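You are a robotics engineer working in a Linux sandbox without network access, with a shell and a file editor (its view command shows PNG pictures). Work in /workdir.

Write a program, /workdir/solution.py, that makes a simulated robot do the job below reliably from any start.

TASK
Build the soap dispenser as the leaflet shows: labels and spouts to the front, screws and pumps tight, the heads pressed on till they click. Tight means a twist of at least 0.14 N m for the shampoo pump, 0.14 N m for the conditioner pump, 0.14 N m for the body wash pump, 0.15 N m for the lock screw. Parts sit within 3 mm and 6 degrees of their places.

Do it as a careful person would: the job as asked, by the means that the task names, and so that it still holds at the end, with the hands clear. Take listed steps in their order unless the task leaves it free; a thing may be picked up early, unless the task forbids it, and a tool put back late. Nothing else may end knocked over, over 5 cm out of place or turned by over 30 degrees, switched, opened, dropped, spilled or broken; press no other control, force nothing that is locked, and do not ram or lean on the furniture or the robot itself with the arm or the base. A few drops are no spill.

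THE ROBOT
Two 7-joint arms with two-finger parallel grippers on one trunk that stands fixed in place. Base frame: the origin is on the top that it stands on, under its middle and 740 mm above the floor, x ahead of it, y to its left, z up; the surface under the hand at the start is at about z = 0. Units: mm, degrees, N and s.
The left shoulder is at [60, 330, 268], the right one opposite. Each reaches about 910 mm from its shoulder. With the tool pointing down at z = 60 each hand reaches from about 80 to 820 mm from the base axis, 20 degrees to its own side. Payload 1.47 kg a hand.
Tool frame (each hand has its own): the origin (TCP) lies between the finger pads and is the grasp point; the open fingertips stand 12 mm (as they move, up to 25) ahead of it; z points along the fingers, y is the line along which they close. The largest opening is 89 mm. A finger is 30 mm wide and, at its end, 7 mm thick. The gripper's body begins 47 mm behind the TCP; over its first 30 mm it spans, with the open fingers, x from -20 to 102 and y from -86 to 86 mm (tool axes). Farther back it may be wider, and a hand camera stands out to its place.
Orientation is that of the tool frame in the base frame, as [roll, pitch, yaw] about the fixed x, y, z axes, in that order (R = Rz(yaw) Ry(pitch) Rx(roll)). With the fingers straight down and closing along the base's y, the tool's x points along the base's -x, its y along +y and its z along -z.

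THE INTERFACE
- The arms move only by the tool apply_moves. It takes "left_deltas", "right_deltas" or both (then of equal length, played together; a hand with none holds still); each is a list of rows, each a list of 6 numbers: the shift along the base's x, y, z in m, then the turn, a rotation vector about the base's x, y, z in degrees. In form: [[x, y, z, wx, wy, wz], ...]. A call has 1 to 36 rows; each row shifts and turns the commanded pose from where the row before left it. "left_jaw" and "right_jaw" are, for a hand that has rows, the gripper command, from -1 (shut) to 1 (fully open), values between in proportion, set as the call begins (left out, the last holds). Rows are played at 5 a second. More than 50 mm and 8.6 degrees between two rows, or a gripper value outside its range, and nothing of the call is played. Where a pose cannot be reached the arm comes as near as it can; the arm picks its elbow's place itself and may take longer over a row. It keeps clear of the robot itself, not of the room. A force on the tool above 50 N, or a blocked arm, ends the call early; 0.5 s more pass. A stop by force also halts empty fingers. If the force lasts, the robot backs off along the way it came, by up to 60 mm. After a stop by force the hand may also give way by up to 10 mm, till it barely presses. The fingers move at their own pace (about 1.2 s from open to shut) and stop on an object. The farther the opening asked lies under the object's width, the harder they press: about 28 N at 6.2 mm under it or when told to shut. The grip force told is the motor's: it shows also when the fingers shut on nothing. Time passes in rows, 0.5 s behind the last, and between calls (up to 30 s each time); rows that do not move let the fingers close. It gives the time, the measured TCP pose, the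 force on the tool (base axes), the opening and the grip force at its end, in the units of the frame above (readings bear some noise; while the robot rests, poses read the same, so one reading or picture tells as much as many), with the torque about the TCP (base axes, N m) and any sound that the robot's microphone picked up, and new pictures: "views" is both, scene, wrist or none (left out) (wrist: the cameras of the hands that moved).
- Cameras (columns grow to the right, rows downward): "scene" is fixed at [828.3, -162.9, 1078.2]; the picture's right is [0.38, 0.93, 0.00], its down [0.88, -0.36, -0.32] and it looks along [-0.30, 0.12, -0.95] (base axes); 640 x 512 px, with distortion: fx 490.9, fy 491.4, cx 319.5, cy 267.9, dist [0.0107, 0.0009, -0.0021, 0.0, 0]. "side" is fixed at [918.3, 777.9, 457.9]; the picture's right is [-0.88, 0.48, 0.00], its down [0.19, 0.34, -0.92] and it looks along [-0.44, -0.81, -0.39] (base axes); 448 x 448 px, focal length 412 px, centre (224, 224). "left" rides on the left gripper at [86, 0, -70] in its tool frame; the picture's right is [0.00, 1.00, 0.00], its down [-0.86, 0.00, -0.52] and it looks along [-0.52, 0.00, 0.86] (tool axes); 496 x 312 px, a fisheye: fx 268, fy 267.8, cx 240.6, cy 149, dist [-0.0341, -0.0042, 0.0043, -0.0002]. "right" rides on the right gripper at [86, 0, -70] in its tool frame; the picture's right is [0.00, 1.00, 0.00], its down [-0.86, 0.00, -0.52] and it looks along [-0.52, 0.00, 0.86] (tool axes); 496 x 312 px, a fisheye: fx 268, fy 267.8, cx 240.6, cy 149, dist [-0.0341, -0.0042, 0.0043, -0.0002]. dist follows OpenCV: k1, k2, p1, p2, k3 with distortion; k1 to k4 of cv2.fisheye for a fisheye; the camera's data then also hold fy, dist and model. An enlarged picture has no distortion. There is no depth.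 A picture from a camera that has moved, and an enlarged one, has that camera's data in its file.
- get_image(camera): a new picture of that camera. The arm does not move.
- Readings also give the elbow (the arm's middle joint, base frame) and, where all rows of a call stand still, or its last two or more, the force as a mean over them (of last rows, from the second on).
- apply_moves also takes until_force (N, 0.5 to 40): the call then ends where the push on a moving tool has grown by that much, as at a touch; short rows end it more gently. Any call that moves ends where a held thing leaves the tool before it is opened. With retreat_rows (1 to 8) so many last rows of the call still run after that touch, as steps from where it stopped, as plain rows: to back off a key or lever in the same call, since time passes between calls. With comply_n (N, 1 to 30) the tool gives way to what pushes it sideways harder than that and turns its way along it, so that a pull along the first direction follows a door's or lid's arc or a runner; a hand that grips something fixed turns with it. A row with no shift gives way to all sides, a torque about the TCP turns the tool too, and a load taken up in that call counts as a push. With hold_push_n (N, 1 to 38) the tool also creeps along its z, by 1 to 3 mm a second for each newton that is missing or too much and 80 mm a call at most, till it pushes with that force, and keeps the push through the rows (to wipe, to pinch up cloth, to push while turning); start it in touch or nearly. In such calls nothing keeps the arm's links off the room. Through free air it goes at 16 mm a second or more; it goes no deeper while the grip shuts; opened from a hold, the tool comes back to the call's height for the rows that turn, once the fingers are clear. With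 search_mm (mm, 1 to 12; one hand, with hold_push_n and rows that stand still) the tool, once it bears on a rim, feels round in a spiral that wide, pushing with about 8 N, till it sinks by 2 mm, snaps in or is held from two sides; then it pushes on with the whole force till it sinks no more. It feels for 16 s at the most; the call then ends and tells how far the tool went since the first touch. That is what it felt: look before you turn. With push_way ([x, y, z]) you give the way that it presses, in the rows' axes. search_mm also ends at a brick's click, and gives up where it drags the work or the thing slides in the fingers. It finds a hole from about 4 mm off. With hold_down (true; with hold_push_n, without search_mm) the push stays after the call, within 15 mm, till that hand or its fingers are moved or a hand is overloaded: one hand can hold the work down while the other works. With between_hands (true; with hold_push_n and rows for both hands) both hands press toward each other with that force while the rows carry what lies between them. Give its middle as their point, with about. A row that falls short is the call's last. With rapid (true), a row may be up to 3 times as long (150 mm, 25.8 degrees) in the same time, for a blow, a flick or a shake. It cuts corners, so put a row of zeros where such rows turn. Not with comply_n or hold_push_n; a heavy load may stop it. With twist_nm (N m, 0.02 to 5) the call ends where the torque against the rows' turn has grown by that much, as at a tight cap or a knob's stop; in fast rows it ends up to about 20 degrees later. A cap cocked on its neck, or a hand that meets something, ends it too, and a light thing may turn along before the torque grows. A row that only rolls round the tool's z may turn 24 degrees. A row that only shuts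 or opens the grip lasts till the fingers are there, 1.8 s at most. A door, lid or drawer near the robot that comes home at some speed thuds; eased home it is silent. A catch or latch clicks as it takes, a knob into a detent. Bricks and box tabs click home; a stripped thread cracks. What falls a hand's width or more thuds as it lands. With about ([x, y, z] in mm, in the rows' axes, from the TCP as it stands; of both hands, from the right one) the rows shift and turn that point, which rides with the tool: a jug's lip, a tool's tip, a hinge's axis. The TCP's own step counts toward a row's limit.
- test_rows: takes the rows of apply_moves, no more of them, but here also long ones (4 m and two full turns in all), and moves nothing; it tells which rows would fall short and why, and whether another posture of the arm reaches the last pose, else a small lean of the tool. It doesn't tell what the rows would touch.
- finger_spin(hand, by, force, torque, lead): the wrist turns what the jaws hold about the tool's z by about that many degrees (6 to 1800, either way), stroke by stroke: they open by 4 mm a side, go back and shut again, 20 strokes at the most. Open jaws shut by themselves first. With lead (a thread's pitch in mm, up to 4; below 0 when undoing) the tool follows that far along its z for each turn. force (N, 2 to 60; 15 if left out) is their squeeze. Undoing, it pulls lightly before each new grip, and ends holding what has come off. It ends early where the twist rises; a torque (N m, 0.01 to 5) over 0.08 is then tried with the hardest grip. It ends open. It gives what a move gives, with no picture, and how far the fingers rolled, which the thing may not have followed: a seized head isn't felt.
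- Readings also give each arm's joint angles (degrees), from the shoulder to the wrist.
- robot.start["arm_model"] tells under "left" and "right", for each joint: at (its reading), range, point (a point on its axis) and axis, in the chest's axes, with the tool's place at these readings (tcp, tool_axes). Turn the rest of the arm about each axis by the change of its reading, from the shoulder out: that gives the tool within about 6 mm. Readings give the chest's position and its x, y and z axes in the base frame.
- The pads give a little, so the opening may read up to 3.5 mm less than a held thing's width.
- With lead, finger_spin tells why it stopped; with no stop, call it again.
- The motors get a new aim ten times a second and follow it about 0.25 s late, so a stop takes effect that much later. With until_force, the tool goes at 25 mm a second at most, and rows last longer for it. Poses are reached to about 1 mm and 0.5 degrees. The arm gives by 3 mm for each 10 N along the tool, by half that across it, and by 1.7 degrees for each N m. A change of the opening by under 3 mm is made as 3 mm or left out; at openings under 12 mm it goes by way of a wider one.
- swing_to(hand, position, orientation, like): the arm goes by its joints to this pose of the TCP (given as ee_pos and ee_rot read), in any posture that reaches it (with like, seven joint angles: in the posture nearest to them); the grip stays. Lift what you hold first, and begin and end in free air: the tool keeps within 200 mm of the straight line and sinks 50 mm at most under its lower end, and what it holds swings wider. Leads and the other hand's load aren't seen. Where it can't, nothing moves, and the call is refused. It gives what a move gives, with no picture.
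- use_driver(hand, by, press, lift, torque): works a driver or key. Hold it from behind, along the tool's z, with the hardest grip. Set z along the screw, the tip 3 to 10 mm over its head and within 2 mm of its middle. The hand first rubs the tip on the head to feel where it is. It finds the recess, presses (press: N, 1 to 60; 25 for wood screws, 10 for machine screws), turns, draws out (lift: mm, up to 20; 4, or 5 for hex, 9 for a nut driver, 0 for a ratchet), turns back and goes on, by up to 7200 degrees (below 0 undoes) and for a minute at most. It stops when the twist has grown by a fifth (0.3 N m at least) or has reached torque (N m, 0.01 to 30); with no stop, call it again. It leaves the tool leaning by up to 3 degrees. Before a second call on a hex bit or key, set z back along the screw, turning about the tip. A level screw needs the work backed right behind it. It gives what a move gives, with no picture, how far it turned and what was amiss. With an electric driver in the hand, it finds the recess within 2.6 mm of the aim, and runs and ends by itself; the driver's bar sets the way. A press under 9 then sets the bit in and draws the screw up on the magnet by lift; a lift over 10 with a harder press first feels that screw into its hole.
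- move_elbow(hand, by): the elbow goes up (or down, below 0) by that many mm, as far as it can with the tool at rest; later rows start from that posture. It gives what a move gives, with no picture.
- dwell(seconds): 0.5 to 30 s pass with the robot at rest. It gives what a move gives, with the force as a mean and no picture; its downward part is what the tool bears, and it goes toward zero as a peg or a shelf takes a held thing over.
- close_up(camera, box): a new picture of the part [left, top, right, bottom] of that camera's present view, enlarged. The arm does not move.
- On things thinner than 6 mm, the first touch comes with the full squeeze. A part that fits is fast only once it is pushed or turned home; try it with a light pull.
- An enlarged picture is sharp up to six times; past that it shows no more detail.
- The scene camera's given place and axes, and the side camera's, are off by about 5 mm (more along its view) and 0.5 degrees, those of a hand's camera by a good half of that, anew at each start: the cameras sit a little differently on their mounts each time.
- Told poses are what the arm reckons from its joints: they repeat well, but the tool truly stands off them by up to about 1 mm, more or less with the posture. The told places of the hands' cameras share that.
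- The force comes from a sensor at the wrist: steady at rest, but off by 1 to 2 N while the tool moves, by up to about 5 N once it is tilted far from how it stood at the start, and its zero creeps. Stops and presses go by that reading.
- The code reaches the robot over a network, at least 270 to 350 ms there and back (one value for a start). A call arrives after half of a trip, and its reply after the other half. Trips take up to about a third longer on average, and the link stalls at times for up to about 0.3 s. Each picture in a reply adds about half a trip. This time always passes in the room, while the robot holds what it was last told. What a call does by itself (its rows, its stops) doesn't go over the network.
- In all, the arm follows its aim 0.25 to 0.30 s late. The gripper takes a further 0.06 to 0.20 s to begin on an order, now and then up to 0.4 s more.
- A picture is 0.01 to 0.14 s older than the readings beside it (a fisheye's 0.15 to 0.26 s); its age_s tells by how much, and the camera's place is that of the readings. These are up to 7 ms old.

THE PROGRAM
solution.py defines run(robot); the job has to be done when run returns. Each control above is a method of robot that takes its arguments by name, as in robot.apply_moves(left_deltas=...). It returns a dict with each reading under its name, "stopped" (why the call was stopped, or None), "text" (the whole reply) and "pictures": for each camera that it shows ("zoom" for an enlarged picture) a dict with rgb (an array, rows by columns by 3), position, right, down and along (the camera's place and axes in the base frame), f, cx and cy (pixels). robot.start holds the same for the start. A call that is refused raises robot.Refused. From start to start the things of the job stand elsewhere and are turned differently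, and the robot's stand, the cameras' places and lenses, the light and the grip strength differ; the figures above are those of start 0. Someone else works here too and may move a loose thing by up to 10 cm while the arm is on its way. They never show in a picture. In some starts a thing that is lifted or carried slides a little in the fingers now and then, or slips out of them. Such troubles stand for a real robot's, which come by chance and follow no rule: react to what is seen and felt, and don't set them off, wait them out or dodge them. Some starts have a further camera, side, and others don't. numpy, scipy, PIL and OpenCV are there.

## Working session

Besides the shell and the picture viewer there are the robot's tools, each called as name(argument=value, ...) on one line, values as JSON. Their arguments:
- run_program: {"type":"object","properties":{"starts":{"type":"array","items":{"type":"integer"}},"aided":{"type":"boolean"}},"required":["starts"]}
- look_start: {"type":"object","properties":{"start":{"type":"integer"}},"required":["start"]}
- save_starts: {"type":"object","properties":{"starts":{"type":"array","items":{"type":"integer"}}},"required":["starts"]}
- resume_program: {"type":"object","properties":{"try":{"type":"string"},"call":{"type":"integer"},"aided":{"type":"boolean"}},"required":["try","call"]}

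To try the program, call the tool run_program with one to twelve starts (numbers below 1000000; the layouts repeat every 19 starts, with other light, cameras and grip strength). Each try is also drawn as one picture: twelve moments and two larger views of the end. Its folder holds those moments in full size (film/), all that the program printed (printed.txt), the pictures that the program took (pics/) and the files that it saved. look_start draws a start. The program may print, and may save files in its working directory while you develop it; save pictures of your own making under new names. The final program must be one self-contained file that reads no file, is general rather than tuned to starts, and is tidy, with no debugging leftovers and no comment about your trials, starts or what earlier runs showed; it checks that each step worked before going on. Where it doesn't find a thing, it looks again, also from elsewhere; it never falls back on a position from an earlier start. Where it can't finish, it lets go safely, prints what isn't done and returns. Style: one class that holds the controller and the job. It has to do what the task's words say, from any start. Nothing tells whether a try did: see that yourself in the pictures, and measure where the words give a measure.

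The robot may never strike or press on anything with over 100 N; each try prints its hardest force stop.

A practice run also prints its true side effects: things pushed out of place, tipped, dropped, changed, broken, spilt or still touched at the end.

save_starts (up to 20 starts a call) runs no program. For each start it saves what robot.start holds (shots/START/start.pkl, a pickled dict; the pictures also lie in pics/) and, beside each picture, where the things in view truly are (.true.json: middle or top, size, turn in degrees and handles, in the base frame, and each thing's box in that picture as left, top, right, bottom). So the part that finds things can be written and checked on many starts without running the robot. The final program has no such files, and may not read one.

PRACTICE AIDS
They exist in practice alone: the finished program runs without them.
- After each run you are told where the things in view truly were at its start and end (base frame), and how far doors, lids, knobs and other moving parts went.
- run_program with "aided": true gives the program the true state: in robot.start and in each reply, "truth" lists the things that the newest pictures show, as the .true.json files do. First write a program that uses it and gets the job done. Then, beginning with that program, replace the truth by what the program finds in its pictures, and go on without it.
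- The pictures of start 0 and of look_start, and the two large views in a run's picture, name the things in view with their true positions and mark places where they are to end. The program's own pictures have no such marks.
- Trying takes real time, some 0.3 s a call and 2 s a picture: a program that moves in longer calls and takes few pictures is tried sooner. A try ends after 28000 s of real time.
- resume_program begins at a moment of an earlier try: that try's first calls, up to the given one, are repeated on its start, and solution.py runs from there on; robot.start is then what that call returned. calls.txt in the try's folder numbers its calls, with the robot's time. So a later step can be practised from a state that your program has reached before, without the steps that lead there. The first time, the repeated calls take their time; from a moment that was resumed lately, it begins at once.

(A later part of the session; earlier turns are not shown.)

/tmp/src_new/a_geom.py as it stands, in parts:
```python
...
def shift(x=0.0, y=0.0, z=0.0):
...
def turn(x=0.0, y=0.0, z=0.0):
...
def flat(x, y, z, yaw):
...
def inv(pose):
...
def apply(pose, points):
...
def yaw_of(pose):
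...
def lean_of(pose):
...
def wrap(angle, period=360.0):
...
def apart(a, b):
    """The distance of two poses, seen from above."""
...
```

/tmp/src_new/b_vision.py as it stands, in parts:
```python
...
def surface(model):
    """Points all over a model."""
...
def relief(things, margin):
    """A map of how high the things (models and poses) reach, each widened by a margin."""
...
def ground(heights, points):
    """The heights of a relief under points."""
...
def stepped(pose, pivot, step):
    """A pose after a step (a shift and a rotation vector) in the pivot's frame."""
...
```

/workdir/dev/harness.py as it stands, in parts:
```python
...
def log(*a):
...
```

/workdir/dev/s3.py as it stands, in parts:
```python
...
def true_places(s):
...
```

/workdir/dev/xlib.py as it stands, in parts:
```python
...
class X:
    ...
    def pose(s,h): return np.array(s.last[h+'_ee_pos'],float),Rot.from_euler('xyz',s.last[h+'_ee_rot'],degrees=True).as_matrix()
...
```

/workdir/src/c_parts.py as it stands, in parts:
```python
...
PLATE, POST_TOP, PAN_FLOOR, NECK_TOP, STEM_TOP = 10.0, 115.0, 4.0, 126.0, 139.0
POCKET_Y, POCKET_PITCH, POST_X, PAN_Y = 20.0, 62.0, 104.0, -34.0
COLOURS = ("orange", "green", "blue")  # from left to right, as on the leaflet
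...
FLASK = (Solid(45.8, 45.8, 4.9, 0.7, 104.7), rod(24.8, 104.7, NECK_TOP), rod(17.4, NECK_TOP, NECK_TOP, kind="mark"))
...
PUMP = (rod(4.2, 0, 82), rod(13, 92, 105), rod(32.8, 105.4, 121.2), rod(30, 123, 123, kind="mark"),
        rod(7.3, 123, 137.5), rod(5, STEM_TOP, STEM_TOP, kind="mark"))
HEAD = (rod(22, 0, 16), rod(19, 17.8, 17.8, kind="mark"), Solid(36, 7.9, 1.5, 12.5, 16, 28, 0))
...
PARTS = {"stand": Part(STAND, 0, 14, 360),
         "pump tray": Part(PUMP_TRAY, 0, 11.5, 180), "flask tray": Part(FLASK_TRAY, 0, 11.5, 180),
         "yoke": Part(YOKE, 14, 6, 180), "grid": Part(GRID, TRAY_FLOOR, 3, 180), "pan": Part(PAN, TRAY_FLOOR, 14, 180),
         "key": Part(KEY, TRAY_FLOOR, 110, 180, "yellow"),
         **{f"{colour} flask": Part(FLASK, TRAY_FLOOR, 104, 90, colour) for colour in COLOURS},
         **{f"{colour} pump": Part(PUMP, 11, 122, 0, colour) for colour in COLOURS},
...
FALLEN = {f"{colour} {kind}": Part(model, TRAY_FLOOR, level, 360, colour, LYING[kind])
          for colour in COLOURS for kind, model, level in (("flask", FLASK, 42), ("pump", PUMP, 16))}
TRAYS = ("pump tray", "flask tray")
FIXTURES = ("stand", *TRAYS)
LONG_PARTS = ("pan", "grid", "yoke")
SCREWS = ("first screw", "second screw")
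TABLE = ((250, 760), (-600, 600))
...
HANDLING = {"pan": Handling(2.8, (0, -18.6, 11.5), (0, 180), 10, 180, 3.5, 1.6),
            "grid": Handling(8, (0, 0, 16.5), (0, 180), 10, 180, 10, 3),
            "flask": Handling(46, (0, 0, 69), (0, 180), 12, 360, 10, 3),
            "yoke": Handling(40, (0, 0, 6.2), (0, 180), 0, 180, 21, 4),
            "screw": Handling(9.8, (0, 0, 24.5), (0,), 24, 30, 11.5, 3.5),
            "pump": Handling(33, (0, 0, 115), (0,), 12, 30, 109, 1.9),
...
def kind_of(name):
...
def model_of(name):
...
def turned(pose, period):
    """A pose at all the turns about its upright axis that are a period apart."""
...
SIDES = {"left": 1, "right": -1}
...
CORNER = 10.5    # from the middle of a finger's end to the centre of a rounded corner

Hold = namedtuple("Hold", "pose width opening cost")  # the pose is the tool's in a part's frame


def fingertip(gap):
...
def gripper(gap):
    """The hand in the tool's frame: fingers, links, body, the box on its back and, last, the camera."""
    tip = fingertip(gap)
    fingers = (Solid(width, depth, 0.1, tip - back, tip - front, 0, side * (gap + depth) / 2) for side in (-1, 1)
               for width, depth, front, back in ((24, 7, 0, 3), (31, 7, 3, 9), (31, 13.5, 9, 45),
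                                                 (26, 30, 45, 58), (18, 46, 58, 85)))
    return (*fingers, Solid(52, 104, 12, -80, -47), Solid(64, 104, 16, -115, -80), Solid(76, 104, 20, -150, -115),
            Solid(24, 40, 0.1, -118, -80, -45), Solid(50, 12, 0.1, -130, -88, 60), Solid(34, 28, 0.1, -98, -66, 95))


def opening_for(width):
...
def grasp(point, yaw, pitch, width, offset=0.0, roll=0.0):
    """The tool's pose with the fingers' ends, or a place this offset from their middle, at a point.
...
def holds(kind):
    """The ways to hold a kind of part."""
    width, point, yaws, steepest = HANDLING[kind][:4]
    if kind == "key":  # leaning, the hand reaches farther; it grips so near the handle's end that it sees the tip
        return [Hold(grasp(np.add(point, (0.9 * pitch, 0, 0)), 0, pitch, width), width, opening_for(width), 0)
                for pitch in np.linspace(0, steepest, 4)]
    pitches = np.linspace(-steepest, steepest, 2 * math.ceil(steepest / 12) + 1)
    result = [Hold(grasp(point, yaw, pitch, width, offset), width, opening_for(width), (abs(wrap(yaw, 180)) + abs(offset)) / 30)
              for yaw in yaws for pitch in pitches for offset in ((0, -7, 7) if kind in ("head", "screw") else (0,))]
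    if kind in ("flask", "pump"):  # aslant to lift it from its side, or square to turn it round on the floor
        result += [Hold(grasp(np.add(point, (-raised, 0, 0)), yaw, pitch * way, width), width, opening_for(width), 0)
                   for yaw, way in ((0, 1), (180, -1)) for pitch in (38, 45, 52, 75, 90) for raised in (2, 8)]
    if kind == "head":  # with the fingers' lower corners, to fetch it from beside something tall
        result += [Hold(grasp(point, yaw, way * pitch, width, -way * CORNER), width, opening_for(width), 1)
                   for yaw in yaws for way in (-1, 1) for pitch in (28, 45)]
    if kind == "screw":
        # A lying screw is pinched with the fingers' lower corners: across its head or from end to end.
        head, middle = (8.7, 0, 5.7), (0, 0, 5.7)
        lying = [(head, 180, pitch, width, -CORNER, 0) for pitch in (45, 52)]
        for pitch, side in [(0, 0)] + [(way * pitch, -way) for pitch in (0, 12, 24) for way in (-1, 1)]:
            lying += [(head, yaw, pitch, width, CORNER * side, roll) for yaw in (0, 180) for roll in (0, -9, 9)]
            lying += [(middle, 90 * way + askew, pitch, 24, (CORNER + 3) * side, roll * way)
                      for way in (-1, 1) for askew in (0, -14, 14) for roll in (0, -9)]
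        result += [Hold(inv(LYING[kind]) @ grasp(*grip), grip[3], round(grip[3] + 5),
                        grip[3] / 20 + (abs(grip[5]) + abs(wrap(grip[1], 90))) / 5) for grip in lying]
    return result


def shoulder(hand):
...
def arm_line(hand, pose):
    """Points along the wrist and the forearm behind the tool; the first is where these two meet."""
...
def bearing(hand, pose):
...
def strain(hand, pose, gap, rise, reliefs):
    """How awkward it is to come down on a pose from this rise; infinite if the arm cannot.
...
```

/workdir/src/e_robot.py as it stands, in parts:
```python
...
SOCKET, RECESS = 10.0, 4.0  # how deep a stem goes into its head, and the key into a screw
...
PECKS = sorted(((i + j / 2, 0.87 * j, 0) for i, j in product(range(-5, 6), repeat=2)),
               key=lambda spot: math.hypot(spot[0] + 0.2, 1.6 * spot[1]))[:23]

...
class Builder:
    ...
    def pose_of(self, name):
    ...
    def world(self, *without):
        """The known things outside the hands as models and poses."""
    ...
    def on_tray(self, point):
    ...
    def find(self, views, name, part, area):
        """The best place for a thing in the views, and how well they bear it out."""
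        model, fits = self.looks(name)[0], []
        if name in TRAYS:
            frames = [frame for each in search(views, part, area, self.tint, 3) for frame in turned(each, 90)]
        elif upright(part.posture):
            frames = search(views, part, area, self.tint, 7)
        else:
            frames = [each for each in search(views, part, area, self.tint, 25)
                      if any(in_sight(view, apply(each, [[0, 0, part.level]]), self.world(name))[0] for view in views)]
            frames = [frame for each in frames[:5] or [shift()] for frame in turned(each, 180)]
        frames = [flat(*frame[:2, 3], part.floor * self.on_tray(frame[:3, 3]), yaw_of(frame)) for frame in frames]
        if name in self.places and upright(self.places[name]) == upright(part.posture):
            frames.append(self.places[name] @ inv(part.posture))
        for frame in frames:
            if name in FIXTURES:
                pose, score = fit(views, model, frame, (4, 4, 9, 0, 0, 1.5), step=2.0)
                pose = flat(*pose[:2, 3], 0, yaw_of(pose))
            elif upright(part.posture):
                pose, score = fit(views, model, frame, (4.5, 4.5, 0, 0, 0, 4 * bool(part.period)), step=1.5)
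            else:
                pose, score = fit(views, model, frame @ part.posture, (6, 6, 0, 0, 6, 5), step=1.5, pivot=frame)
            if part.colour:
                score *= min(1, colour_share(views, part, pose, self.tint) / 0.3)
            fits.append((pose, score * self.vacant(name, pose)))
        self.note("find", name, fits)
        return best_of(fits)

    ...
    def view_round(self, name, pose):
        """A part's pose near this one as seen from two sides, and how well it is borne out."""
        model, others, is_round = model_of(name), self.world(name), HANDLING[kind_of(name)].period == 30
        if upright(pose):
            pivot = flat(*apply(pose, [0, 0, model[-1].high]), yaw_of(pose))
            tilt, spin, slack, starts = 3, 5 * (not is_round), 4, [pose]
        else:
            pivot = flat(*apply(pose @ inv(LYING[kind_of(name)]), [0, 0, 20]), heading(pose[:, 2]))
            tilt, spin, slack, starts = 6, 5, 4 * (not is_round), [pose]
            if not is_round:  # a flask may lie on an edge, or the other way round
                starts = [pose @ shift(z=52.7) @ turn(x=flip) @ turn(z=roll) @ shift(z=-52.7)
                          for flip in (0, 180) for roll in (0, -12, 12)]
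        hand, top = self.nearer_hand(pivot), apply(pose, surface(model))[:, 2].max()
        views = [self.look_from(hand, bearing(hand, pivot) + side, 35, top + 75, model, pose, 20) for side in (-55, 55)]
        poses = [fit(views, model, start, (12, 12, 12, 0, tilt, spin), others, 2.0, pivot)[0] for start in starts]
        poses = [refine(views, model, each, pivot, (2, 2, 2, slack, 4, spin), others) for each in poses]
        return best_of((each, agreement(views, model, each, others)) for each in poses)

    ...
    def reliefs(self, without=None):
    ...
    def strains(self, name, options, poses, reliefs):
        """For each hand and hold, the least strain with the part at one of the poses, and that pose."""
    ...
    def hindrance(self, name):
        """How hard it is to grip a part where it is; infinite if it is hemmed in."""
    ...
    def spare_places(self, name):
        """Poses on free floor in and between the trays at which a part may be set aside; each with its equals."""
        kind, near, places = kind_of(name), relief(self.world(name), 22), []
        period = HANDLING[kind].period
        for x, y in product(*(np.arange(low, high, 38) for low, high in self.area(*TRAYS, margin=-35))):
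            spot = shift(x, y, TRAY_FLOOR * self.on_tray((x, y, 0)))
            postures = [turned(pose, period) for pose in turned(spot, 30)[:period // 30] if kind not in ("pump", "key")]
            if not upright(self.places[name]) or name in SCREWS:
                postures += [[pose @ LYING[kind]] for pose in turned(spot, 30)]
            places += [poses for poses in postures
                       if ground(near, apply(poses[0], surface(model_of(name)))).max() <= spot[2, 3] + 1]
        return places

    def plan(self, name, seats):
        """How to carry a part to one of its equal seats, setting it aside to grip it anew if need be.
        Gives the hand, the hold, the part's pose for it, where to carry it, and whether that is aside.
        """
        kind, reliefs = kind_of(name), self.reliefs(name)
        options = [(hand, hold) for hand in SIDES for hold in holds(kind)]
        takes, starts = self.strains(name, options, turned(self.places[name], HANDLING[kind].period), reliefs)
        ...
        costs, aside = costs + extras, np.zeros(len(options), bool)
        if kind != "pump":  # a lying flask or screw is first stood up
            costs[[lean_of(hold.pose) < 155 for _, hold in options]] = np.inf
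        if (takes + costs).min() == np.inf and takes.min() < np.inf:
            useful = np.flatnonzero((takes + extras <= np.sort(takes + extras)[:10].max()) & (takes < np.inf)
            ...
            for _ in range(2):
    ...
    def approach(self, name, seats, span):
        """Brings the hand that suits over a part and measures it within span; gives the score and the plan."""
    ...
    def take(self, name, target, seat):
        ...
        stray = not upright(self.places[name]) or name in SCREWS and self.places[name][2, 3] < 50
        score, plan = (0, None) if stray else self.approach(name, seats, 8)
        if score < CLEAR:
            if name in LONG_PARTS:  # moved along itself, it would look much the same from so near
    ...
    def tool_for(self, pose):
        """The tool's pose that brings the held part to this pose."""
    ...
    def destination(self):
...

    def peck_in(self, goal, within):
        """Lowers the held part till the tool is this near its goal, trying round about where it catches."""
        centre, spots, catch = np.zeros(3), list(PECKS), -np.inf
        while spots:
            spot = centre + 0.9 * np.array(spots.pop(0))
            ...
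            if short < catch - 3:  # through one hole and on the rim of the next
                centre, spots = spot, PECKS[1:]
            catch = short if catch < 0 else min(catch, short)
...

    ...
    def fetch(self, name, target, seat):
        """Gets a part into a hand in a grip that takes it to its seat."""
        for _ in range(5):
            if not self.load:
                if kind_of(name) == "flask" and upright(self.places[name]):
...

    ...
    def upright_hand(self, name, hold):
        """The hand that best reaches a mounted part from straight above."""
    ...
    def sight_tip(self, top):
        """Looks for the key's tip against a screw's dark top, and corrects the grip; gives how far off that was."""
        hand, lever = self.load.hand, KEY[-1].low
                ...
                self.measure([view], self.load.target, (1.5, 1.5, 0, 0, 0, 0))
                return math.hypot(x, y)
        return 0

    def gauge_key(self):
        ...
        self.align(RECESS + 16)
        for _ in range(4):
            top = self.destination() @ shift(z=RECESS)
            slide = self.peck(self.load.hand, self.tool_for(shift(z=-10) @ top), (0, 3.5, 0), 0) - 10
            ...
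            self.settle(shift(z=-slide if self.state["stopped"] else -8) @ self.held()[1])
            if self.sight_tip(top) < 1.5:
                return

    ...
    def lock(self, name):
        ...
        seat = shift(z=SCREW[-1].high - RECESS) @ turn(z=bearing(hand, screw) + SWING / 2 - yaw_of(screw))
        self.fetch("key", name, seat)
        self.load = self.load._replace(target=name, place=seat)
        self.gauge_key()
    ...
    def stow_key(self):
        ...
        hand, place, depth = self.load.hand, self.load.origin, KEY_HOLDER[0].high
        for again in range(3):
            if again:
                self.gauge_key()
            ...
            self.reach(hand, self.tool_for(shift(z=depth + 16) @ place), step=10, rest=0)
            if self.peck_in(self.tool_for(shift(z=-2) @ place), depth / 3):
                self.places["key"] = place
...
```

```bash
cd /workdir && cat dev/s3.py | cut -c1-220 | head -16; cat > /tmp/lay.py <<'E'
exec(open('/workdir/dev/s3.py').read().split("if __name__")[0])
for s in range(19):
    P=true_places(s); f=lambda n:'%4.0f %4.0f %4.0f'%(*P[n][:2,3],yaw_of(P[n]))
    A=inv(P['pump tray']); B=inv(P['flask tray']); odd=[]
    for n in P:
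        if n in FIXTURES: continue
        q=(B if 'flask' in n or n in('pan','yoke') else A)@P[n]; odd.append((n,q[0,3],q[1,3],yaw_of(q)))
    if s==1: base={o[0]:o for o in odd}
    P['odd']=odd; globals().setdefault('ALL',[]).append((s,f('stand'),f('pump tray'),f('flask tray'),odd))
for s,a,b,c,odd in ALL:
    print(s,'|',a,'|',b,'|',c,'|',[(o[0],round(o[1]-base[o[0]][1]),round(o[2]-base[o[0]][2]),round(wrap(o[3]-base[o[0]][3]))) for o in odd if math.hypot(o[1]-base[o[0]][1],o[2]-base[o[0]][2])>3 or abs(wrap(o[3]-base[o[0]][3]))>4])
print([(o[0],round(o[1]),round(o[2]),round(o[3])) for o in base.values()])
E
python3 /tmp/lay.py
```

```text
exec(open('/workdir/dev/scenes.py').read()); exec(open('/workdir/src/e_robot.py').read())
NM={'stand':'dispenser stand','yoke':'bottle yoke','grid':'drip grid','pan':'drip pan'}
for c,n in zip(COLOURS,('shampoo','conditioner','body wash')): NM.update({c+' flask':n+' flask',c+' pump':n+' pump',c+' head':n+' pump head'})
def true_places(s):
    T=truth(s); A,B=tray_truth(s); P={'pump tray':A,'flask tray':B@shift(0,15),'key':A@shift(90,-108,4)}
    for k,n in NM.items():
        t=T[n]; p=flat(*t['centre'][:2],t['foot_top_z'][0],t['yaw'])
        if 'head' in k: p=p@turn(z=-90)@shift(-17.5)
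        P[k]=p
    return P
if __name__=='__main__':
  D=scene_sets(sys.argv[1] if len(sys.argv)>1 else '01[12]_*')
  for k,(s,P) in list(D.items())[int(sys.argv[2])::int(sys.argv[3])]:
    b=Builder.__new__(Builder); b.places={}; b.mounted={}; b.load=None; b.tint=None; TP=true_places(s); t=time.time()
    last={}
    def note(w,name,*f): last[name]=f[0]
0 |  496   10  102 |  497  303   93 |  476 -345   83 | [('orange head', 12, -10, 92)]
1 |  492    5  111 |  499  299   88 |  478 -309   90 | []
2 |  488   -3   22 |  483  309   92 |  483 -321   93 | []
3 |  449   70    9 |  484  309   89 |  467 -305   90 | []
4 |  460   23   22 |  480  359   88 |  472 -257   94 | []
5 |  478  -14  -83 |  491  298   85 |  473 -328   83 | []
6 |  537   -1  110 |  530  299   87 |  522 -334   85 | [('blue head', -11, -22, 150)]
7 |  503  -38 -155 |  497  305   86 |  481 -313   95 | [('blue head', -9, -15, 53)]
8 |  484   55  145 |  487  354   90 |  461 -277   89 | []
9 |  561   32  153 |  542  352   93 |  536 -266   92 | [('blue head', -20, -9, 58)]
10 |  557  -82  -82 |  524  210   91 |  532 -413   92 | []
11 |  539   96  -17 |  532  359   92 |  525 -265   90 | []
12 |  528    6  -34 |  534  299   89 |  529 -314   92 | []
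13 |  551   50  -37 |  525  365   90 |  531 -263   95 | [('green head', -2, -23, -64)]
14 |  423  -34   29 |  425  265   90 |  429 -363   87 | []
15 |  525 -105  145 |  548  204   93 |  527 -399   93 | [('blue head', -14, -23, -167)]
16 |  536   51 -105 |  525  365   90 |  516 -274   93 | [('blue head', -16, -5, 75)]
17 |  537   77 -111 |  530  397   86 |  530 -229   90 | [('orange head', -18, -21, 57)]
18 |  558 -124   32 |  530  208   93 |  525 -415   90 | []
[('key', 90, -108, 0), ('yoke', 0, -15, -1), ('grid', -40, -54, 0), ('pan', -1, -90, -1), ('orange flask', 85, 80, -1), ('orange pump', 0, 105, 0), ('orange head', 34, 30, -90), ('green flask', -85, 80, -1), ('green pump', 56, 105, 0), ('green head', -86, 30, -90), ('blue flask', 0, 80, -1), ('blue pump', -56, 105, 0), ('blue head', -26, 31, -90)]
```

```bash
cd /workdir && python3 - <<'E'
p='src/c_parts.py'; s=open(p).read()
s=s.replace("(26, 30, 45, 58), (18, 46, 58, 85)))","(26, 30, 45, 58), (18, 55 - gap / 8, 58, 85)))")
open(p,'w').write(s)
p='src/e_robot.py'; s=open(p).read()
s=s.replace("key=lambda spot: math.hypot(spot[0] + 0.2, 1.6 * spot[1]))[:23]","key=lambda spot: math.hypot(spot[0] + 0.35, 1.5 * spot[1]))[:42]")
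open(p,'w').write(s)
E
cat > dev/mcl.py <<'E'
# planning-only Monte Carlo over made-up layouts
exec(open('/workdir/dev/s3.py').read().split("if __name__")[0])
P1=true_places(1); REL={n:(t,inv(P1[t])@P1[n]) for n in P1 if n not in FIXTURES for t in ['flask tray' if 'flask' in n or n in('pan','yoke') else 'pump tray']}
def layout(rng):
    X=rng.choice([430,480,530],p=[.1,.4,.5]); Y=rng.choice([-100,-50,0,50,100],p=[.2,.15,.3,.25,.1]); u=rng.uniform
    P={'stand':flat(X+u(-35,35),Y+u(-35,35),0,u(0,360)),'pump tray':flat(X+u(-5,18),Y+306+u(-10,10),0,90+u(-5,5)),'flask tray':flat(X+u(-15,6),Y-320+u(-15,15),0,90+u(-6,6))}
    for n,(t,r) in REL.items(): P[n]=P[t]@r
    return P
def fresh(P):
    b=Builder.__new__(Builder); b.places=dict(P); b.mounted={}; b.load=None; b.tint=None; b.last=None
    def note(w,*a): b.last=a
    b.note=note; return b
def displace(b,rng):
    n=rng.choice(COLOURS)+' head'; R=relief(b.world(n),1)
    while True:
        a,r=rng.uniform(0,7),rng.uniform(10,32); p=shift(r*np.cos(a),r*np.sin(a))@b.places[n]@shift(17.5)@turn(z=rng.uniform(0,360))@shift(-17.5)
        loc=apply(inv(b.places['pump tray'])@p,surface(HEAD))
        if ground(R,apply(p,surface(HEAD))).max()<=4.5: b.places[n]=p; return n
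def go(b,name,target,seat,out):
    for k in range(4):
        try: hand,hold,start,goal,aside=b.plan(name,turned(b.pose_of(target)@seat,HANDLING[kind_of(name)].period))
        except Failed: out.append(f'NO {name} take{b.last[2]:.0f} cost{b.last[3]:.0f}'); break
        if not aside: break
        b.places[name]=goal; out.append('aside '+name)
    else: out.append('LOOP '+name)
    if name!='key': b.places.pop(name); b.mounted[name]=inv(b.places['stand'])@b.pose_of(target)@seat
    return locals().get('hand'),locals().get('hold')
def up(b,name,hold,out):
    h=b.upright_hand(name,hold); p=b.pose_of(name); t=flat(*p[:3,3],bearing(h,p))@hold.pose
    if strain(h,t,hold.opening,45,b.reliefs(name))==np.inf: out.append(f'NOUP {name} {np.linalg.norm(arm_line(h,t)[0]+[0,0,45]-shoulder(h)):.0f}')
if __name__=='__main__':
  for seed in range(int(sys.argv[1]),int(sys.argv[2])):
    rng=np.random.default_rng(seed); P=layout(rng); b=fresh(P); out=[]; hn=displace(b,rng); H=inv(P['pump tray'])@b.places[hn]
    b.places['first screw']=P['pump tray']@shift(42,-108,4); b.places['second screw']=P['pump tray']@shift(-2,-108,4)
    go(b,'pan','stand',shift(0,PAN_Y,PLATE),out); go(b,'grid','stand',shift(0,PAN_Y,14),out)
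    for n in sorted(COLOURS,key=lambda c:c=='blue'): go(b,n+' flask','stand',shift((COLOURS.index(n)-1)*62,20,10),out)
    go(b,'yoke','stand',shift(0,20,115),out); L=shift(*shoulder('left'))
    sides=sorted((-1,1),key=lambda k:-apart(b.pose_of('yoke')@shift(104*k),L))
    for n,k in zip(sorted(SCREWS,key=b.hindrance),sides): go(b,n,'yoke',shift(104*k,0,-5.5),out)
    for n in SCREWS: up(b,n,min(holds('screw'),key=lambda e:e.pose[2,2]),out); b.mounted[n][2,3]=103
    far=max(SCREWS,key=lambda n:apart(b.pose_of(n),L)); sc=b.pose_of(far)
    hand,hold=go(b,'key',far,shift(z=19.5)@turn(z=bearing('left',sc)+38-yaw_of(sc)),out)
    if hold: out.append(f'key {hand[0]} {180-lean_of(hold.pose):.0f}')
    for c in COLOURS:
        go(b,c+' pump',c+' flask',shift(z=17),out); up(b,c+' pump',min(holds('pump'),key=lambda e:e.pose[2,2]),out); b.mounted[c+' pump']=shift(*b.mounted[c+' pump'][:2,3],18.5)
    left=list(COLOURS)
    while left:
        c=min(left,key=lambda c:np.floor(b.hindrance(c+' head'))); left.remove(c); go(b,c+' head',c+' pump',flat(0,0,129,-90),out)
    print(seed,P['stand'][:2,3].round(),round(yaw_of(P['stand'])),f'far {apart(sc,L):.0f}',hn[0],H[:2,3].round(),round(yaw_of(H)),[o for o in out if o not in('key l 0','key l 8')],flush=True)
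E
export OMP_NUM_THREADS=1; time ( timeout 150 python3 dev/mcl.py 0 30 > /tmp/a0 2>&1 & timeout 150 python3 dev/mcl.py 30 60 > /tmp/a1 2>&1; wait ); cat /tmp/a0 /tmp/a1 | wc -l; cat /tmp/a0 /tmp/a1 | grep -v "\[\]$" | cut -c1-200
```

```text
19
0 [498. -84.] -67 far 706 b [-12.   1.] 173 ['key l 16']
3 [451. -44.] 34 far 554 b [-7. 35.] 176 ['aside orange head', 'NO blue head takeinf cost0']
4 [563. -29.] -141 far 673 o [38. 57.] -96 ['aside orange head', 'aside blue head']
5 [531.  35.] 19 far 612 b [-15.  58.] -127 ['NO blue head takeinf cost0']
6 [521. -59.] -5 far 680 b [ -7. -10.] -152 ['key l 16']
31 [ 542. -102.] -116 far 701 b [-48.  -7.] 63 ['key l 16', 'aside orange head']
32 [471. -12.] -113 far 592 b [-61.  14.] 57 ['aside orange head', 'aside green head']
real	2m30.039s
user	4m49.424s
sys	0m6.757s
```

```bash
cd /workdir && grep -n "^def " src/b_vision.py && sed -n '/^def surface/,/^def project\|^def camera_pose\|^def make_view/p' src/b_vision.py | head -75; sed -n '/^def fit(/,/^def calibrate/p' src/b_vision.py
```

```text
9:def rod(diameter, low, high, x=0.0, y=0.0, kind="body"):
14:def outline(solid, step):
35:def surface(model):
47:def extent(solid, directions):
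53:def widened(solid, by):
57:def grown(model, by):
64:def cells(points):
68:def relief(things, margin):
85:def ground(heights, points):
90:def headroom(heights, points):
99:def reaches(solid):
104:def hidden(model, points, eye):
124:def contour(model, eye, step):
149:def camera_pose(picture):
156:def make_view(picture, mount, screens=()):
164:def shrunk(picture, factor):
173:def project(view, points, pose=None):
192:def sample(image, pixels):
199:def in_sight(view, points, others=()):
208:def grain(view, point):
213:def visible_edges(view, model, pose, step, others=()):
224:def edge_field(image, blur):
240:def doubled(normals):
244:def nearest_edges(view, pixels, normals, window):
261:def stepped(pose, pivot, step):
266:def motion(view, points, pose, pivot):
273:def spacing(model):
279:def edge_terms(view, model, pose, pivot, window, others):
291:def agreement(views, model, pose, others=(), window=0.45):
302:def refine(views, model, pose, pivot, slack, others=(), windows=(1.5, 1.0, 0.7, 0.5, 0.4, 0.4)):
317:def scan(views, model, pose, pivot, spans, step, others):
345:def fit(views, model, pose, spans, others=(), step=1.0, pivot=None):
356:def best_of(fits):
360:def calibrate(sightings):
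def surface(model):
    """Points all over a model."""
    points = []
    for solid in model:
        if solid.kind == "body":
            rim, middle = outline(solid, 4.0)[0], np.array([solid.x, solid.y])
            rings = [(rim, z) for z in np.linspace(solid.low, solid.high, math.ceil((solid.high - solid.low) / 12) + 1)]
            rings += [(middle + share * (rim[::2] - middle), z) for share in (0.3, 0.65) for z in (solid.low, solid.high)]
            points += [np.column_stack([ring, np.full(len(ring), z)]) for ring, z in rings]
    return np.vstack(points)


def extent(solid, directions):
    """How far a solid's outline extends along each of these level directions."""
    half = np.array([solid.width, solid.depth]) / 2 - solid.radius
    return np.abs(directions) @ half + solid.radius + directions @ [solid.x, solid.y]


def widened(solid, by):
    return solid._replace(width=solid.width + 2 * by, depth=solid.depth + 2 * by, radius=max(solid.radius + by, 0.1))


def grown(model, by):
    return tuple(widened(solid, by)._replace(low=solid.low - by, high=solid.high + by) for solid in model)


MAP = (1800, 3200)  # cells of half a mm, from the base forward and to both sides


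def cells(points):
    return np.round(2 * points[:, :2] + [0, MAP[1] / 2]).astype(np.int32)


def relief(things, margin):
    """A map of how high the things (models and poses) reach, each widened by a margin."""
    blocks = []
    for model, pose in things:
        for solid in model:
            solid = widened(solid, margin if solid.kind == "body" else -margin)
            if solid.kind != "mark" and min(solid.width, solid.depth) > 1:
                rim = outline(solid, 2.0)[0]
                points = apply(pose, np.vstack([np.insert(rim, 2, z, 1) for z in (solid.low, solid.high)]))
                low, high = points[:, 2].min(), points[:, 2].max()
                blocks.append((high, high if solid.kind == "body" else low, cv2.convexHull(cells(points)[:, ::-1])))
    heights = np.zeros(MAP, np.float32)
    for _, level, hull in sorted(blocks, key=lambda block: block[0]):
        cv2.fillConvexPoly(heights, hull, level)
    return heights


def ground(heights, points):
    """The heights of a relief under points."""
    return heights[tuple(np.clip(cells(points), 0, np.array(MAP) - 1).T)]


def headroom(heights, points):
    return points[:, 2] - ground(heights, points)


COMPASS = np.array([[math.cos(k * math.pi / 8), math.sin(k * math.pi / 8)] for k in range(16)])
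FACES = np.vstack([np.column_stack([COMPASS, np.zeros(16)]), [[0, 0, 1], [0, 0, -1]]])


@lru_cache(maxsize=None)
def reaches(solid):
    """How far a solid extends toward each of the faces."""
    return np.append(extent(solid, COMPASS), [solid.high, -solid.low])


def hidden(model, points, eye):
    """Which points the model's solids hide from the eye (all in the model's frame)."""
    start, rate = points @ FACES.T, (eye - points) @ FACES.T
    nearest = np.minimum(start.min(0, initial=np.inf), FACES @ eye)
    model = [solid for solid in model if (nearest < reaches(solid) + 0.25).all()]
    rate = np.where(np.abs(rate) < 1e-9, 1e-9, rate)
def fit(views, model, pose, spans, others=(), step=1.0, pivot=None):
    """The pose near this one that suits the views best, and their agreement with it.

    The spans bound the six steps, which are taken about the pivot or else in a level frame.
    """
    pivot = flat(*pose[:3, 3], yaw_of(pose)) if pivot is None else pivot
    poses = [refine(views, model, start, pivot, spans, others, (1.2 * step, 0.8 * step, 0.6, 0.4, 0.4))
             for start in scan(views, model, pose, pivot, spans, step, others)]
    return best_of((each, agreement(views, model, each, others)) for each in poses)


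def best_of(fits):
    return max(fits, key=lambda each: each[1])


def calibrate(sightings):
```

```bash
cd /workdir && python3 - <<'E'
p='src/c_parts.py'; s=open(p).read()
s=s.replace('''Hold = namedtuple("Hold", "pose width opening cost")  # the pose is the tool's in a part's frame
''','''Hold = namedtuple("Hold", "pose width opening cost")  # the pose is the tool's in a part's frame
MAKESHIFT = 6.0  # a hold that costs this much serves only to set a part aside
''')
s=s.replace('''    if kind == "head":  # with the fingers' lower corners, to fetch it from beside something tall
        result += [Hold(grasp(point, yaw, way * pitch, width, -way * CORNER), width, opening_for(width), 1)
                   for yaw in yaws for way in (-1, 1) for pitch in (28, 45)]
''','''    if kind in ("pan", "yoke"):  # near an end, to fetch it from where it has fallen
        result += [Hold(grasp(np.add(point, (along, 0, 0)), yaw, 0, width), width, width + 8, MAKESHIFT + abs(along) / 20)
                   for yaw in yaws for along in range(-90, 91, 30) if 0 < abs(along) < PARTS[kind].model[0].width / 2 - 15]
    if kind == "head":  # with the fingers' lower corners, or from end to end, to fetch it from beside something tall
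        result += [Hold(grasp(point, yaw, way * pitch, width, -way * CORNER), width, opening_for(width), 1)
                   for yaw in yaws for way in (-1, 1) for pitch in (28, 45)]
        result += [Hold(grasp((17.5, 0, 9), yaw, pitch, 57, -np.sign(pitch) * CORNER), 57, 65, MAKESHIFT)
                   for yaw in (90, 270) for pitch in (0, -15, 15, -30, 30)]
''')
open(p,'w').write(s)
p='src/e_robot.py'; s=open(p).read()
s=s.replace('''        if kind != "pump":  # a lying flask or screw is first stood up
            costs[[lean_of(hold.pose) < 155 for _, hold in options]] = np.inf
''','''        if kind != "pump":  # a lying flask or screw is first stood up
            costs[[lean_of(hold.pose) < 155 or hold.cost >= MAKESHIFT for _, hold in options]] = np.inf
''')
open(p,'w').write(s)
E
cat > dev/mch.py <<'E'
exec(open('/workdir/dev/mcl.py').read().split("if __name__=='__main__':\n  for seed")[0])
res=Counter()
for seed in range(int(sys.argv[1]),int(sys.argv[2])):
    rng=np.random.default_rng(seed); P=layout(rng); b=fresh({k:v for k,v in P.items() if k in FIXTURES or 'head' in k or k=='key'})
    n=rng.choice(COLOURS)+' head'; R=relief(b.world(n),1)
    while True:
        a,r=rng.uniform(0,7),rng.uniform(5,31); p=shift(r*np.cos(a),r*np.sin(a))@b.places[n]@shift(17.5)@turn(z=rng.uniform(45,315))@shift(-17.5)
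        if ground(R,apply(p,surface(HEAD))).max()<=4.5: b.places[n]=p; break
    H=inv(P['pump tray'])@p; left=[c+' head' for c in COLOURS]; out=[]
    while left:
        hs={m:b.hindrance(m) for m in left}; m=min(left,key=lambda m:np.floor(hs[m])); left.remove(m)
        if hs[m]==np.inf: out.append('NO'); break
        if m==n or hs[m]>3:
            Rs=b.reliefs(m); c,h=min(((strain('left',b.places[m]@h.pose,h.opening,45,Rs)+h.cost,h) for h in holds('head')),key=lambda e:e[0])
            res['end' if h.width>50 else 'corner' if lean_of(h.pose)<155 else 'plain']+=1
        del b.places[m]
    if out: res['NO']+=1; print(seed,n,H[:2,3].round(),round(yaw_of(H)),len(left),P['pump tray'][:2,3].round(),flush=True)
print(res)
E
export OMP_NUM_THREADS=1; time ( timeout 100 python3 dev/mch.py 0 40 > /tmp/a0 2>&1 & timeout 100 python3 dev/mch.py 40 80 > /tmp/a1 2>&1; wait ); cat /tmp/a0 /tmp/a1 | cut -c1-200
```

```text
10 orange head [34. 28.] 178 1 [528. 260.]
Counter({'plain': 37, 'end': 2, 'NO': 1})
Counter({'plain': 37, 'end': 2, 'corner': 1})
real	0m50.268s
user	1m31.227s
sys	0m7.558s
```

```bash
cd /workdir && python3 - <<'E'
p='src/c_parts.py'; s=open(p).read()
s=s.replace('''    if kind == "head":  # with the fingers' lower corners, or from end to end, to fetch it from beside something tall
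''','''    if kind == "head":  # with the fingers' lower corners, end to end or rolled, to fetch it from beside something tall
''')
s=s.replace('''                   for yaw in (90, 270) for pitch in (0, -15, 15, -30, 30)]
''','''                   for yaw in (90, 270) for pitch in (0, -15, 15, -30, 30)]
        result += [Hold(grasp((0, 0, 7.5), yaw, 0, width, roll=roll), width, opening_for(width), MAKESHIFT + 1)
                   for yaw in (0, 180) for roll in (-18, 18)]
''')
open(p,'w').write(s)
E
cat > dev/mcd.py <<'E'
# where do dropped long parts come to rest, and can they be gripped there?
exec(open('/workdir/dev/mcl.py').read().split("if __name__=='__main__':\n  for seed")[0])
from scipy.optimize import linprog
def rest(b,name,frame):
    S=model_of(name)[0]; R=relief(b.world(name),0)
    uv=np.array(list(product(np.linspace(-S.width/2+2,S.width/2-2,75),np.linspace(-S.depth/2,S.depth/2,14),[0])))
    g=ground(R,apply(frame,uv)); r=linprog([1,0,0],A_ub=-np.column_stack([np.ones(len(uv)),uv[:,:2]]),b_ub=-g,bounds=[(None,None)]*3).x
    return frame@shift(z=r[0])@turn(x=np.degrees(np.arctan(r[2])))@turn(y=-np.degrees(np.arctan(r[1])))
if __name__=='__main__':
  name=sys.argv[1]; res=Counter()
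  for seed in range(int(sys.argv[2]),int(sys.argv[3])):
    rng=np.random.default_rng(seed); P=layout(rng); b=fresh(P)
    for n,seat in [('pan',shift(0,PAN_Y,10)),('grid',shift(0,PAN_Y,14))]+[(c+' flask',shift((k-1)*62,20,10)) for k,c in enumerate(COLOURS)]+[('yoke',shift(0,20,115))]:
        if n==name: break
        b.places.pop(n); b.mounted[n]=seat
    goal=P['stand']@seat; u=rng.uniform(0,1); xy=P[name][:2,3]*(1-u)+goal[:2,3]*u+rng.normal(0,12,2)
    yaw=yaw_of(P[name])+u*wrap(yaw_of(goal)-yaw_of(P[name]),180)+rng.normal(0,15)
    p=b.places[name]=rest(b,name,flat(*xy,0,yaw)); Rs=b.reliefs(name)
    cs=[(min(strain(h,q@o.pose,o.opening,35+HANDLING[name].depth,Rs) for h in SIDES for q in turned(p,180)),o.cost>=MAKESHIFT) for o in holds(name)]
    how='plain' if any(c<np.inf and not m for c,m in cs) else 'make' if any(c<np.inf for c,m in cs) else 'NO'
    roll=abs(np.degrees(np.arcsin(p[2,1]))); pitch=abs(np.degrees(np.arcsin(p[2,0])))
    cls='high' if p[2,3]>40 else 'tilt' if roll>7 or pitch>5 else 'flat'
    res[(int(u*3),cls,how)]+=1
  print(name,sorted(res.items()))
E
export OMP_NUM_THREADS=1; time ( (timeout 100 python3 dev/mcd.py yoke 0 120; timeout 60 python3 dev/mch.py 10 11) > /tmp/a0 2>&1 & (timeout 100 python3 dev/mcd.py pan 0 50; timeout 100 python3 dev/mcd.py grid 0 50) > /tmp/a1 2>&1; wait ); cat /tmp/a0 /tmp/a1
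```

```text
yoke [((0, 'flat', 'plain'), 40), ((1, 'flat', 'make'), 4), ((1, 'flat', 'plain'), 25), ((1, 'high', 'NO'), 1), ((1, 'high', 'plain'), 10), ((1, 'tilt', 'plain'), 3), ((2, 'flat', 'make'), 1), ((2, 'flat', 'plain'), 1), ((2, 'high', 'NO'), 13), ((2, 'high', 'plain'), 13), ((2, 'tilt', 'NO'), 3), ((2, 'tilt', 'make'), 1), ((2, 'tilt', 'plain'), 5)]
Counter({'plain': 1})
pan [((0, 'flat', 'plain'), 9), ((0, 'tilt', 'plain'), 6), ((1, 'flat', 'plain'), 5), ((1, 'high', 'NO'), 1), ((1, 'high', 'plain'), 2), ((1, 'tilt', 'plain'), 11), ((2, 'flat', 'make'), 1), ((2, 'flat', 'plain'), 8), ((2, 'high', 'plain'), 1), ((2, 'tilt', 'make'), 1), ((2, 'tilt', 'plain'), 5)]
grid [((0, 'flat', 'plain'), 10), ((0, 'tilt', 'plain'), 5), ((1, 'flat', 'plain'), 7), ((1, 'high', 'NO'), 1), ((1, 'high', 'plain'), 2), ((1, 'tilt', 'NO'), 1), ((1, 'tilt', 'plain'), 8), ((2, 'flat', 'plain'), 8), ((2, 'high', 'plain'), 1), ((2, 'tilt', 'plain'), 7)]
real	0m25.922s
user	0m40.817s
sys	0m5.651s
```

```bash
cd /workdir && python3 - <<'E'
def sub(p,*pairs):
    s=open(p).read()
    for a,b in pairs:
        assert s.count(a)==1,(s.count(a),a); s=s.replace(a,b)
    open(p,'w').write(s)
sub('src/c_parts.py',('''    if kind in ("pan", "yoke"):  # near an end, to fetch it from where it has fallen
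        result += [Hold(grasp(np.add(point, (along, 0, 0)), yaw, 0, width), width, width + 8, MAKESHIFT + abs(along) / 20)
                   for yaw in yaws for along in range(-90, 91, 30) if 0 < abs(along) < PARTS[kind].model[0].width / 2 - 15]
''','''    if kind == "yoke":  # toward an end, to fetch it from where it has fallen
        result += [Hold(grasp(np.add(point, (way * along, 0, 0)), yaw, 0, width), width, 48, MAKESHIFT + along / 20)
                   for yaw in yaws for way in (-1, 1) for along in (25, 50, 75, 95)]
'''),
('''          for colour in COLOURS for kind, model, level in (("flask", FLASK, 42), ("pump", PUMP, 16))}
''','''          for colour in COLOURS for kind, model, level in (("flask", FLASK, 42), ("pump", PUMP, 16))}
FALLEN["yoke"] = PARTS["yoke"]._replace(floor=PLATE + NECK_TOP)
'''))
sub('src/e_robot.py',
('''        frames = [flat(*frame[:2, 3], part.floor * self.on_tray(frame[:3, 3]), yaw_of(frame)) for frame in frames]
''','''        if part.floor < POST_TOP:
            frames = [flat(*frame[:2, 3], part.floor * self.on_tray(frame[:3, 3]), yaw_of(frame)) for frame in frames]
'''),
('''            tilt, spin, slack, starts = 3, 5 * (not is_round), 4, [pose]
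''','''            tilt, spin, slack, starts = 3, 5 * (not is_round), 4, [pose]
            if name in LONG_PARTS:  # it may lie on something
                starts = [stepped(pose, pivot, (0, 0, *step, 0)) for step in product((0, 16), (0, -15, 15), (0, -6, 6))]
'''),
('''                       if ground(near, apply(poses[0], surface(model_of(name)))).max() <= spot[2, 3] + 1]
''','''                       if ground(near, apply(poses[0], surface(model_of(name)))).max() <= spot[2, 3] + 1]
        if kind == "yoke":  # on its bearers
            places.append(turned(self.places["flask tray"] @ shift(z=PARTS[name].floor), period))
'''),
('''        score, plan = (0, None) if stray else self.approach(name, seats, 8)
''','''        score, plan = (0, None) if stray or self.hindrance(name) == np.inf else self.approach(name, seats, 8)
'''),
('''    def peck_in(self, goal, within):
        """Lowers the held part till the tool is this near its goal, trying round about where it catches."""
        centre, spots, catch = np.zeros(3), list(PECKS), -np.inf
''','''    def peck_in(self, goal, within, tries=len(PECKS)):
        """Lowers the held part till the tool is this near its goal, trying round about where it catches."""
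        centre, spots, catch = np.zeros(3), PECKS[:tries], -np.inf
'''),
("centre, spots = spot, PECKS[1:]","centre, spots = spot, PECKS[1:tries]"),
("if self.peck_in(self.tool_for(shift(z=-2) @ place), depth / 3):","if self.peck_in(self.tool_for(shift(z=-2) @ place), depth / 3, tries=9):"),
("        for again in range(3):\n            if again:","        for again in range(4):\n            if again:"),
('''        """Looks for the key's tip against a screw's dark top, and corrects the grip; gives how far off that was."""''',
 '''        """Looks for the key's tip against a screw's dark top and corrects the grip; tells whether that was right."""'''),
('''                return math.hypot(x, y)
        return 0
''','''                return math.hypot(x, y) < 1.5 and contrast > 0.7
        return False
'''),
('''        for _ in range(4):
            top = self.destination() @ shift(z=RECESS)''','''        for _ in range(5):
            top = self.destination() @ shift(z=RECESS)'''),
("            if self.sight_tip(top) < 1.5:\n","            if self.sight_tip(top) and abs(slide) < 1.5:\n"),
('''        self.fetch("key", name, seat)
''','''        options = [(hand, hold) for hold in holds("key")]
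        if self.strains("key", options, [screw @ seat], self.reliefs("key"))[0].min() == np.inf:
            print(f"The key does not reach the {name}; it stays as tight as the fingers turned it.")
            return
        self.fetch("key", name, seat)
'''))
E
cat dev/fitlib.py; python3 - <<'E'
import pickle,re
L=open('/workdir/runs/022_start195/log.txt').read().split('\n')
print([re.sub(r' +',' ',l)[:110] for l in L if re.match(r'\[(17[2-4]|219|22[0-3]|2[34]\d) ',l) and ('fit' in l or 'find yoke' in l)])
E
ls runs/022_start195/pics | grep "^17"; grep -n "def scene_sets" -A12 dev/scenes.py | cut -c1-200
```

```text
exec(open('/workdir/dev/vis.py').read())
def six(p): return np.array([*p[:3,3],*Rotation.from_matrix(p[:3,:3]).as_rotvec(degrees=True)])
def M(m): return tuple(Solid(*s) for s in m)
def load(run):
    F=pickle.load(open((glob.glob(f"/workdir/runs/{run}/fits.pkl")+glob.glob(f"/workdir/runs/{run}*/fits.pkl"))[0],'rb'))
    for f in F:
        f['model']=M(f['model']); f['others']=[(M(m),p) for m,p in f['others']]
        f['views']=[review(v) for v in f['views']]
    return F
['[174 2685] find yoke [ 481.44 -169.32 0. 172.9 0. ] [0.76 0.71 0.47 0.46]', '[219 3679] fit46 held first screw [ 584.55 -181.93 9.61 -36.96 0.51] d [ 0.02 -0.06 0.05 0.12 -0.2 -0.02] scor', '[219 3679] fit47 yoke [ 481.63 -168.5 0. 172.9 0. ] d [-0.08 -0.84 0. 0. 0. -0. ] score 0.49']
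175_zoom.json
175_zoom.png
176_zoom.json
176_zoom.png
177_zoom.json
177_zoom.png
5:def scene_sets(pat='01[1-9]_*'):
6-    out={}
7-    for s in (2,3,6,10,11,14,15,17):
8-        out[f'005_{s}']=(s,pickle.load(open(f'/workdir/runs/005_start{s}/pics.pkl','rb'))[0][1:4])
9-    for d in sorted(glob.glob('/workdir/runs/'+pat)):
10-        P=[pic(f) for f in sorted(glob.glob(d+'/pics/*zoom.json'))[:3]]
11-        if len(P)==3 and P[2]['rgb'].shape[1]==640: s=int(d.split('start')[1]); out[os.path.basename(d).replace('start','')]=(s%19,P)
12-    return out
13-def tray_truth(s):
14-    T=truth(s); r=[]
15-    for k,off in(('pump',105),('flask',95)):
16-        P=np.array([T[c+' '+k]['centre'][:2] for c in('shampoo','conditioner','body wash')]); o=P.mean(0)
17-        d=P[P[:,1].argmax()]-P[P[:,1].argmin()]; r.append(flat(*o,0,heading(d))@shift(0,-off))
```

```bash
cd /workdir && cat build.sh mk.sh && wc -l src/*.py && grep -n "note" src/*.py | head -100
```

```text
#!/bin/bash
# ./build.sh            final program;  ./build.sh dev/tN.py   with harness and test script
cd /workdir
if [ -z "$1" ]; then cat src/*.py > solution.py; else cat src/*.py dev/harness.py "$1" > solution.py; fi
python3 -m py_compile solution.py && (python3 -m pyflakes solution.py 2>/dev/null | grep -v "imported but\|redefinition" | head; true)
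#!/bin/bash
cd /workdir; export OMP_NUM_THREADS=1; (timeout 550 python3 dev/mock.py 0 2 3 6 8 9 10 11 12 13 > /tmp/o0 2>&1 & timeout 550 python3 dev/mock.py 1 4 5 7 14 15 16 17 18 > /tmp/o1 2>&1; wait); sort -n /tmp/o0 /tmp/o1 | cut -c1-260
    81 src/a_geom.py
   379 src/b_vision.py
   225 src/c_parts.py
   166 src/d_search.py
  1147 src/e_robot.py
  1998 total
src/e_robot.py:142:            self.note("pressing", gone, push, self.clicked)
src/e_robot.py:330:        self.note("find", name, fits)
src/e_robot.py:395:        self.note("calibrated", camera, self.mounts[camera], self.places["stand"], scores)
src/e_robot.py:399:    def note(self, *arguments):
src/e_robot.py:429:        self.note("inspect", pose, score)
src/e_robot.py:459:            self.note("examined", name, pose, score)
src/e_robot.py:511:            self.note("slid", name, inv(pose) @ slid, score, better)
src/e_robot.py:515:        self.note("moved", round(moved, 1))
src/e_robot.py:582:        self.note("plan", name, options[best], takes[best], costs[best], starts[best], goals[best], aside[best])
src/e_robot.py:655:        self.note("shove", cost, hand, gap, start, end)
src/e_robot.py:673:        """Takes note that the held part is at this pose."""
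src/e_robot.py:719:            self.note("short", self.load.name, spot[:2], round(short, 1))
src/e_robot.py:731:        self.note("short", self.load.name, np.zeros(2), round(short, 1))
src/e_robot.py:749:            self.note("short", self.load.name, np.array([spin, 0.0]), round(self.reading(hand)[2, 3] - goal[2, 3], 1))
src/e_robot.py:758:        self.note("rim", round(rim, 1))
src/e_robot.py:790:            self.note("dipped", name, side, along, round(short, 1))
src/e_robot.py:797:                self.note("short", name, np.array([along, 0.0]), round(short, 1))
src/e_robot.py:833:        self.note("seated", name, round(score, 2), inv(seat) @ self.mounted[name])
src/e_robot.py:910:            self.note("left", name, round(left, 1), firm)
src/e_robot.py:939:            self.note("tip", view, key, x, y, contrast)
src/e_robot.py:952:            self.note("touched", round(slide, 1))
src/e_robot.py:987:            self.note("stroke", spots[0], firm, round(depth, 1))
src/e_robot.py:1114:                self.note("FAILED", step.what, failure)
```

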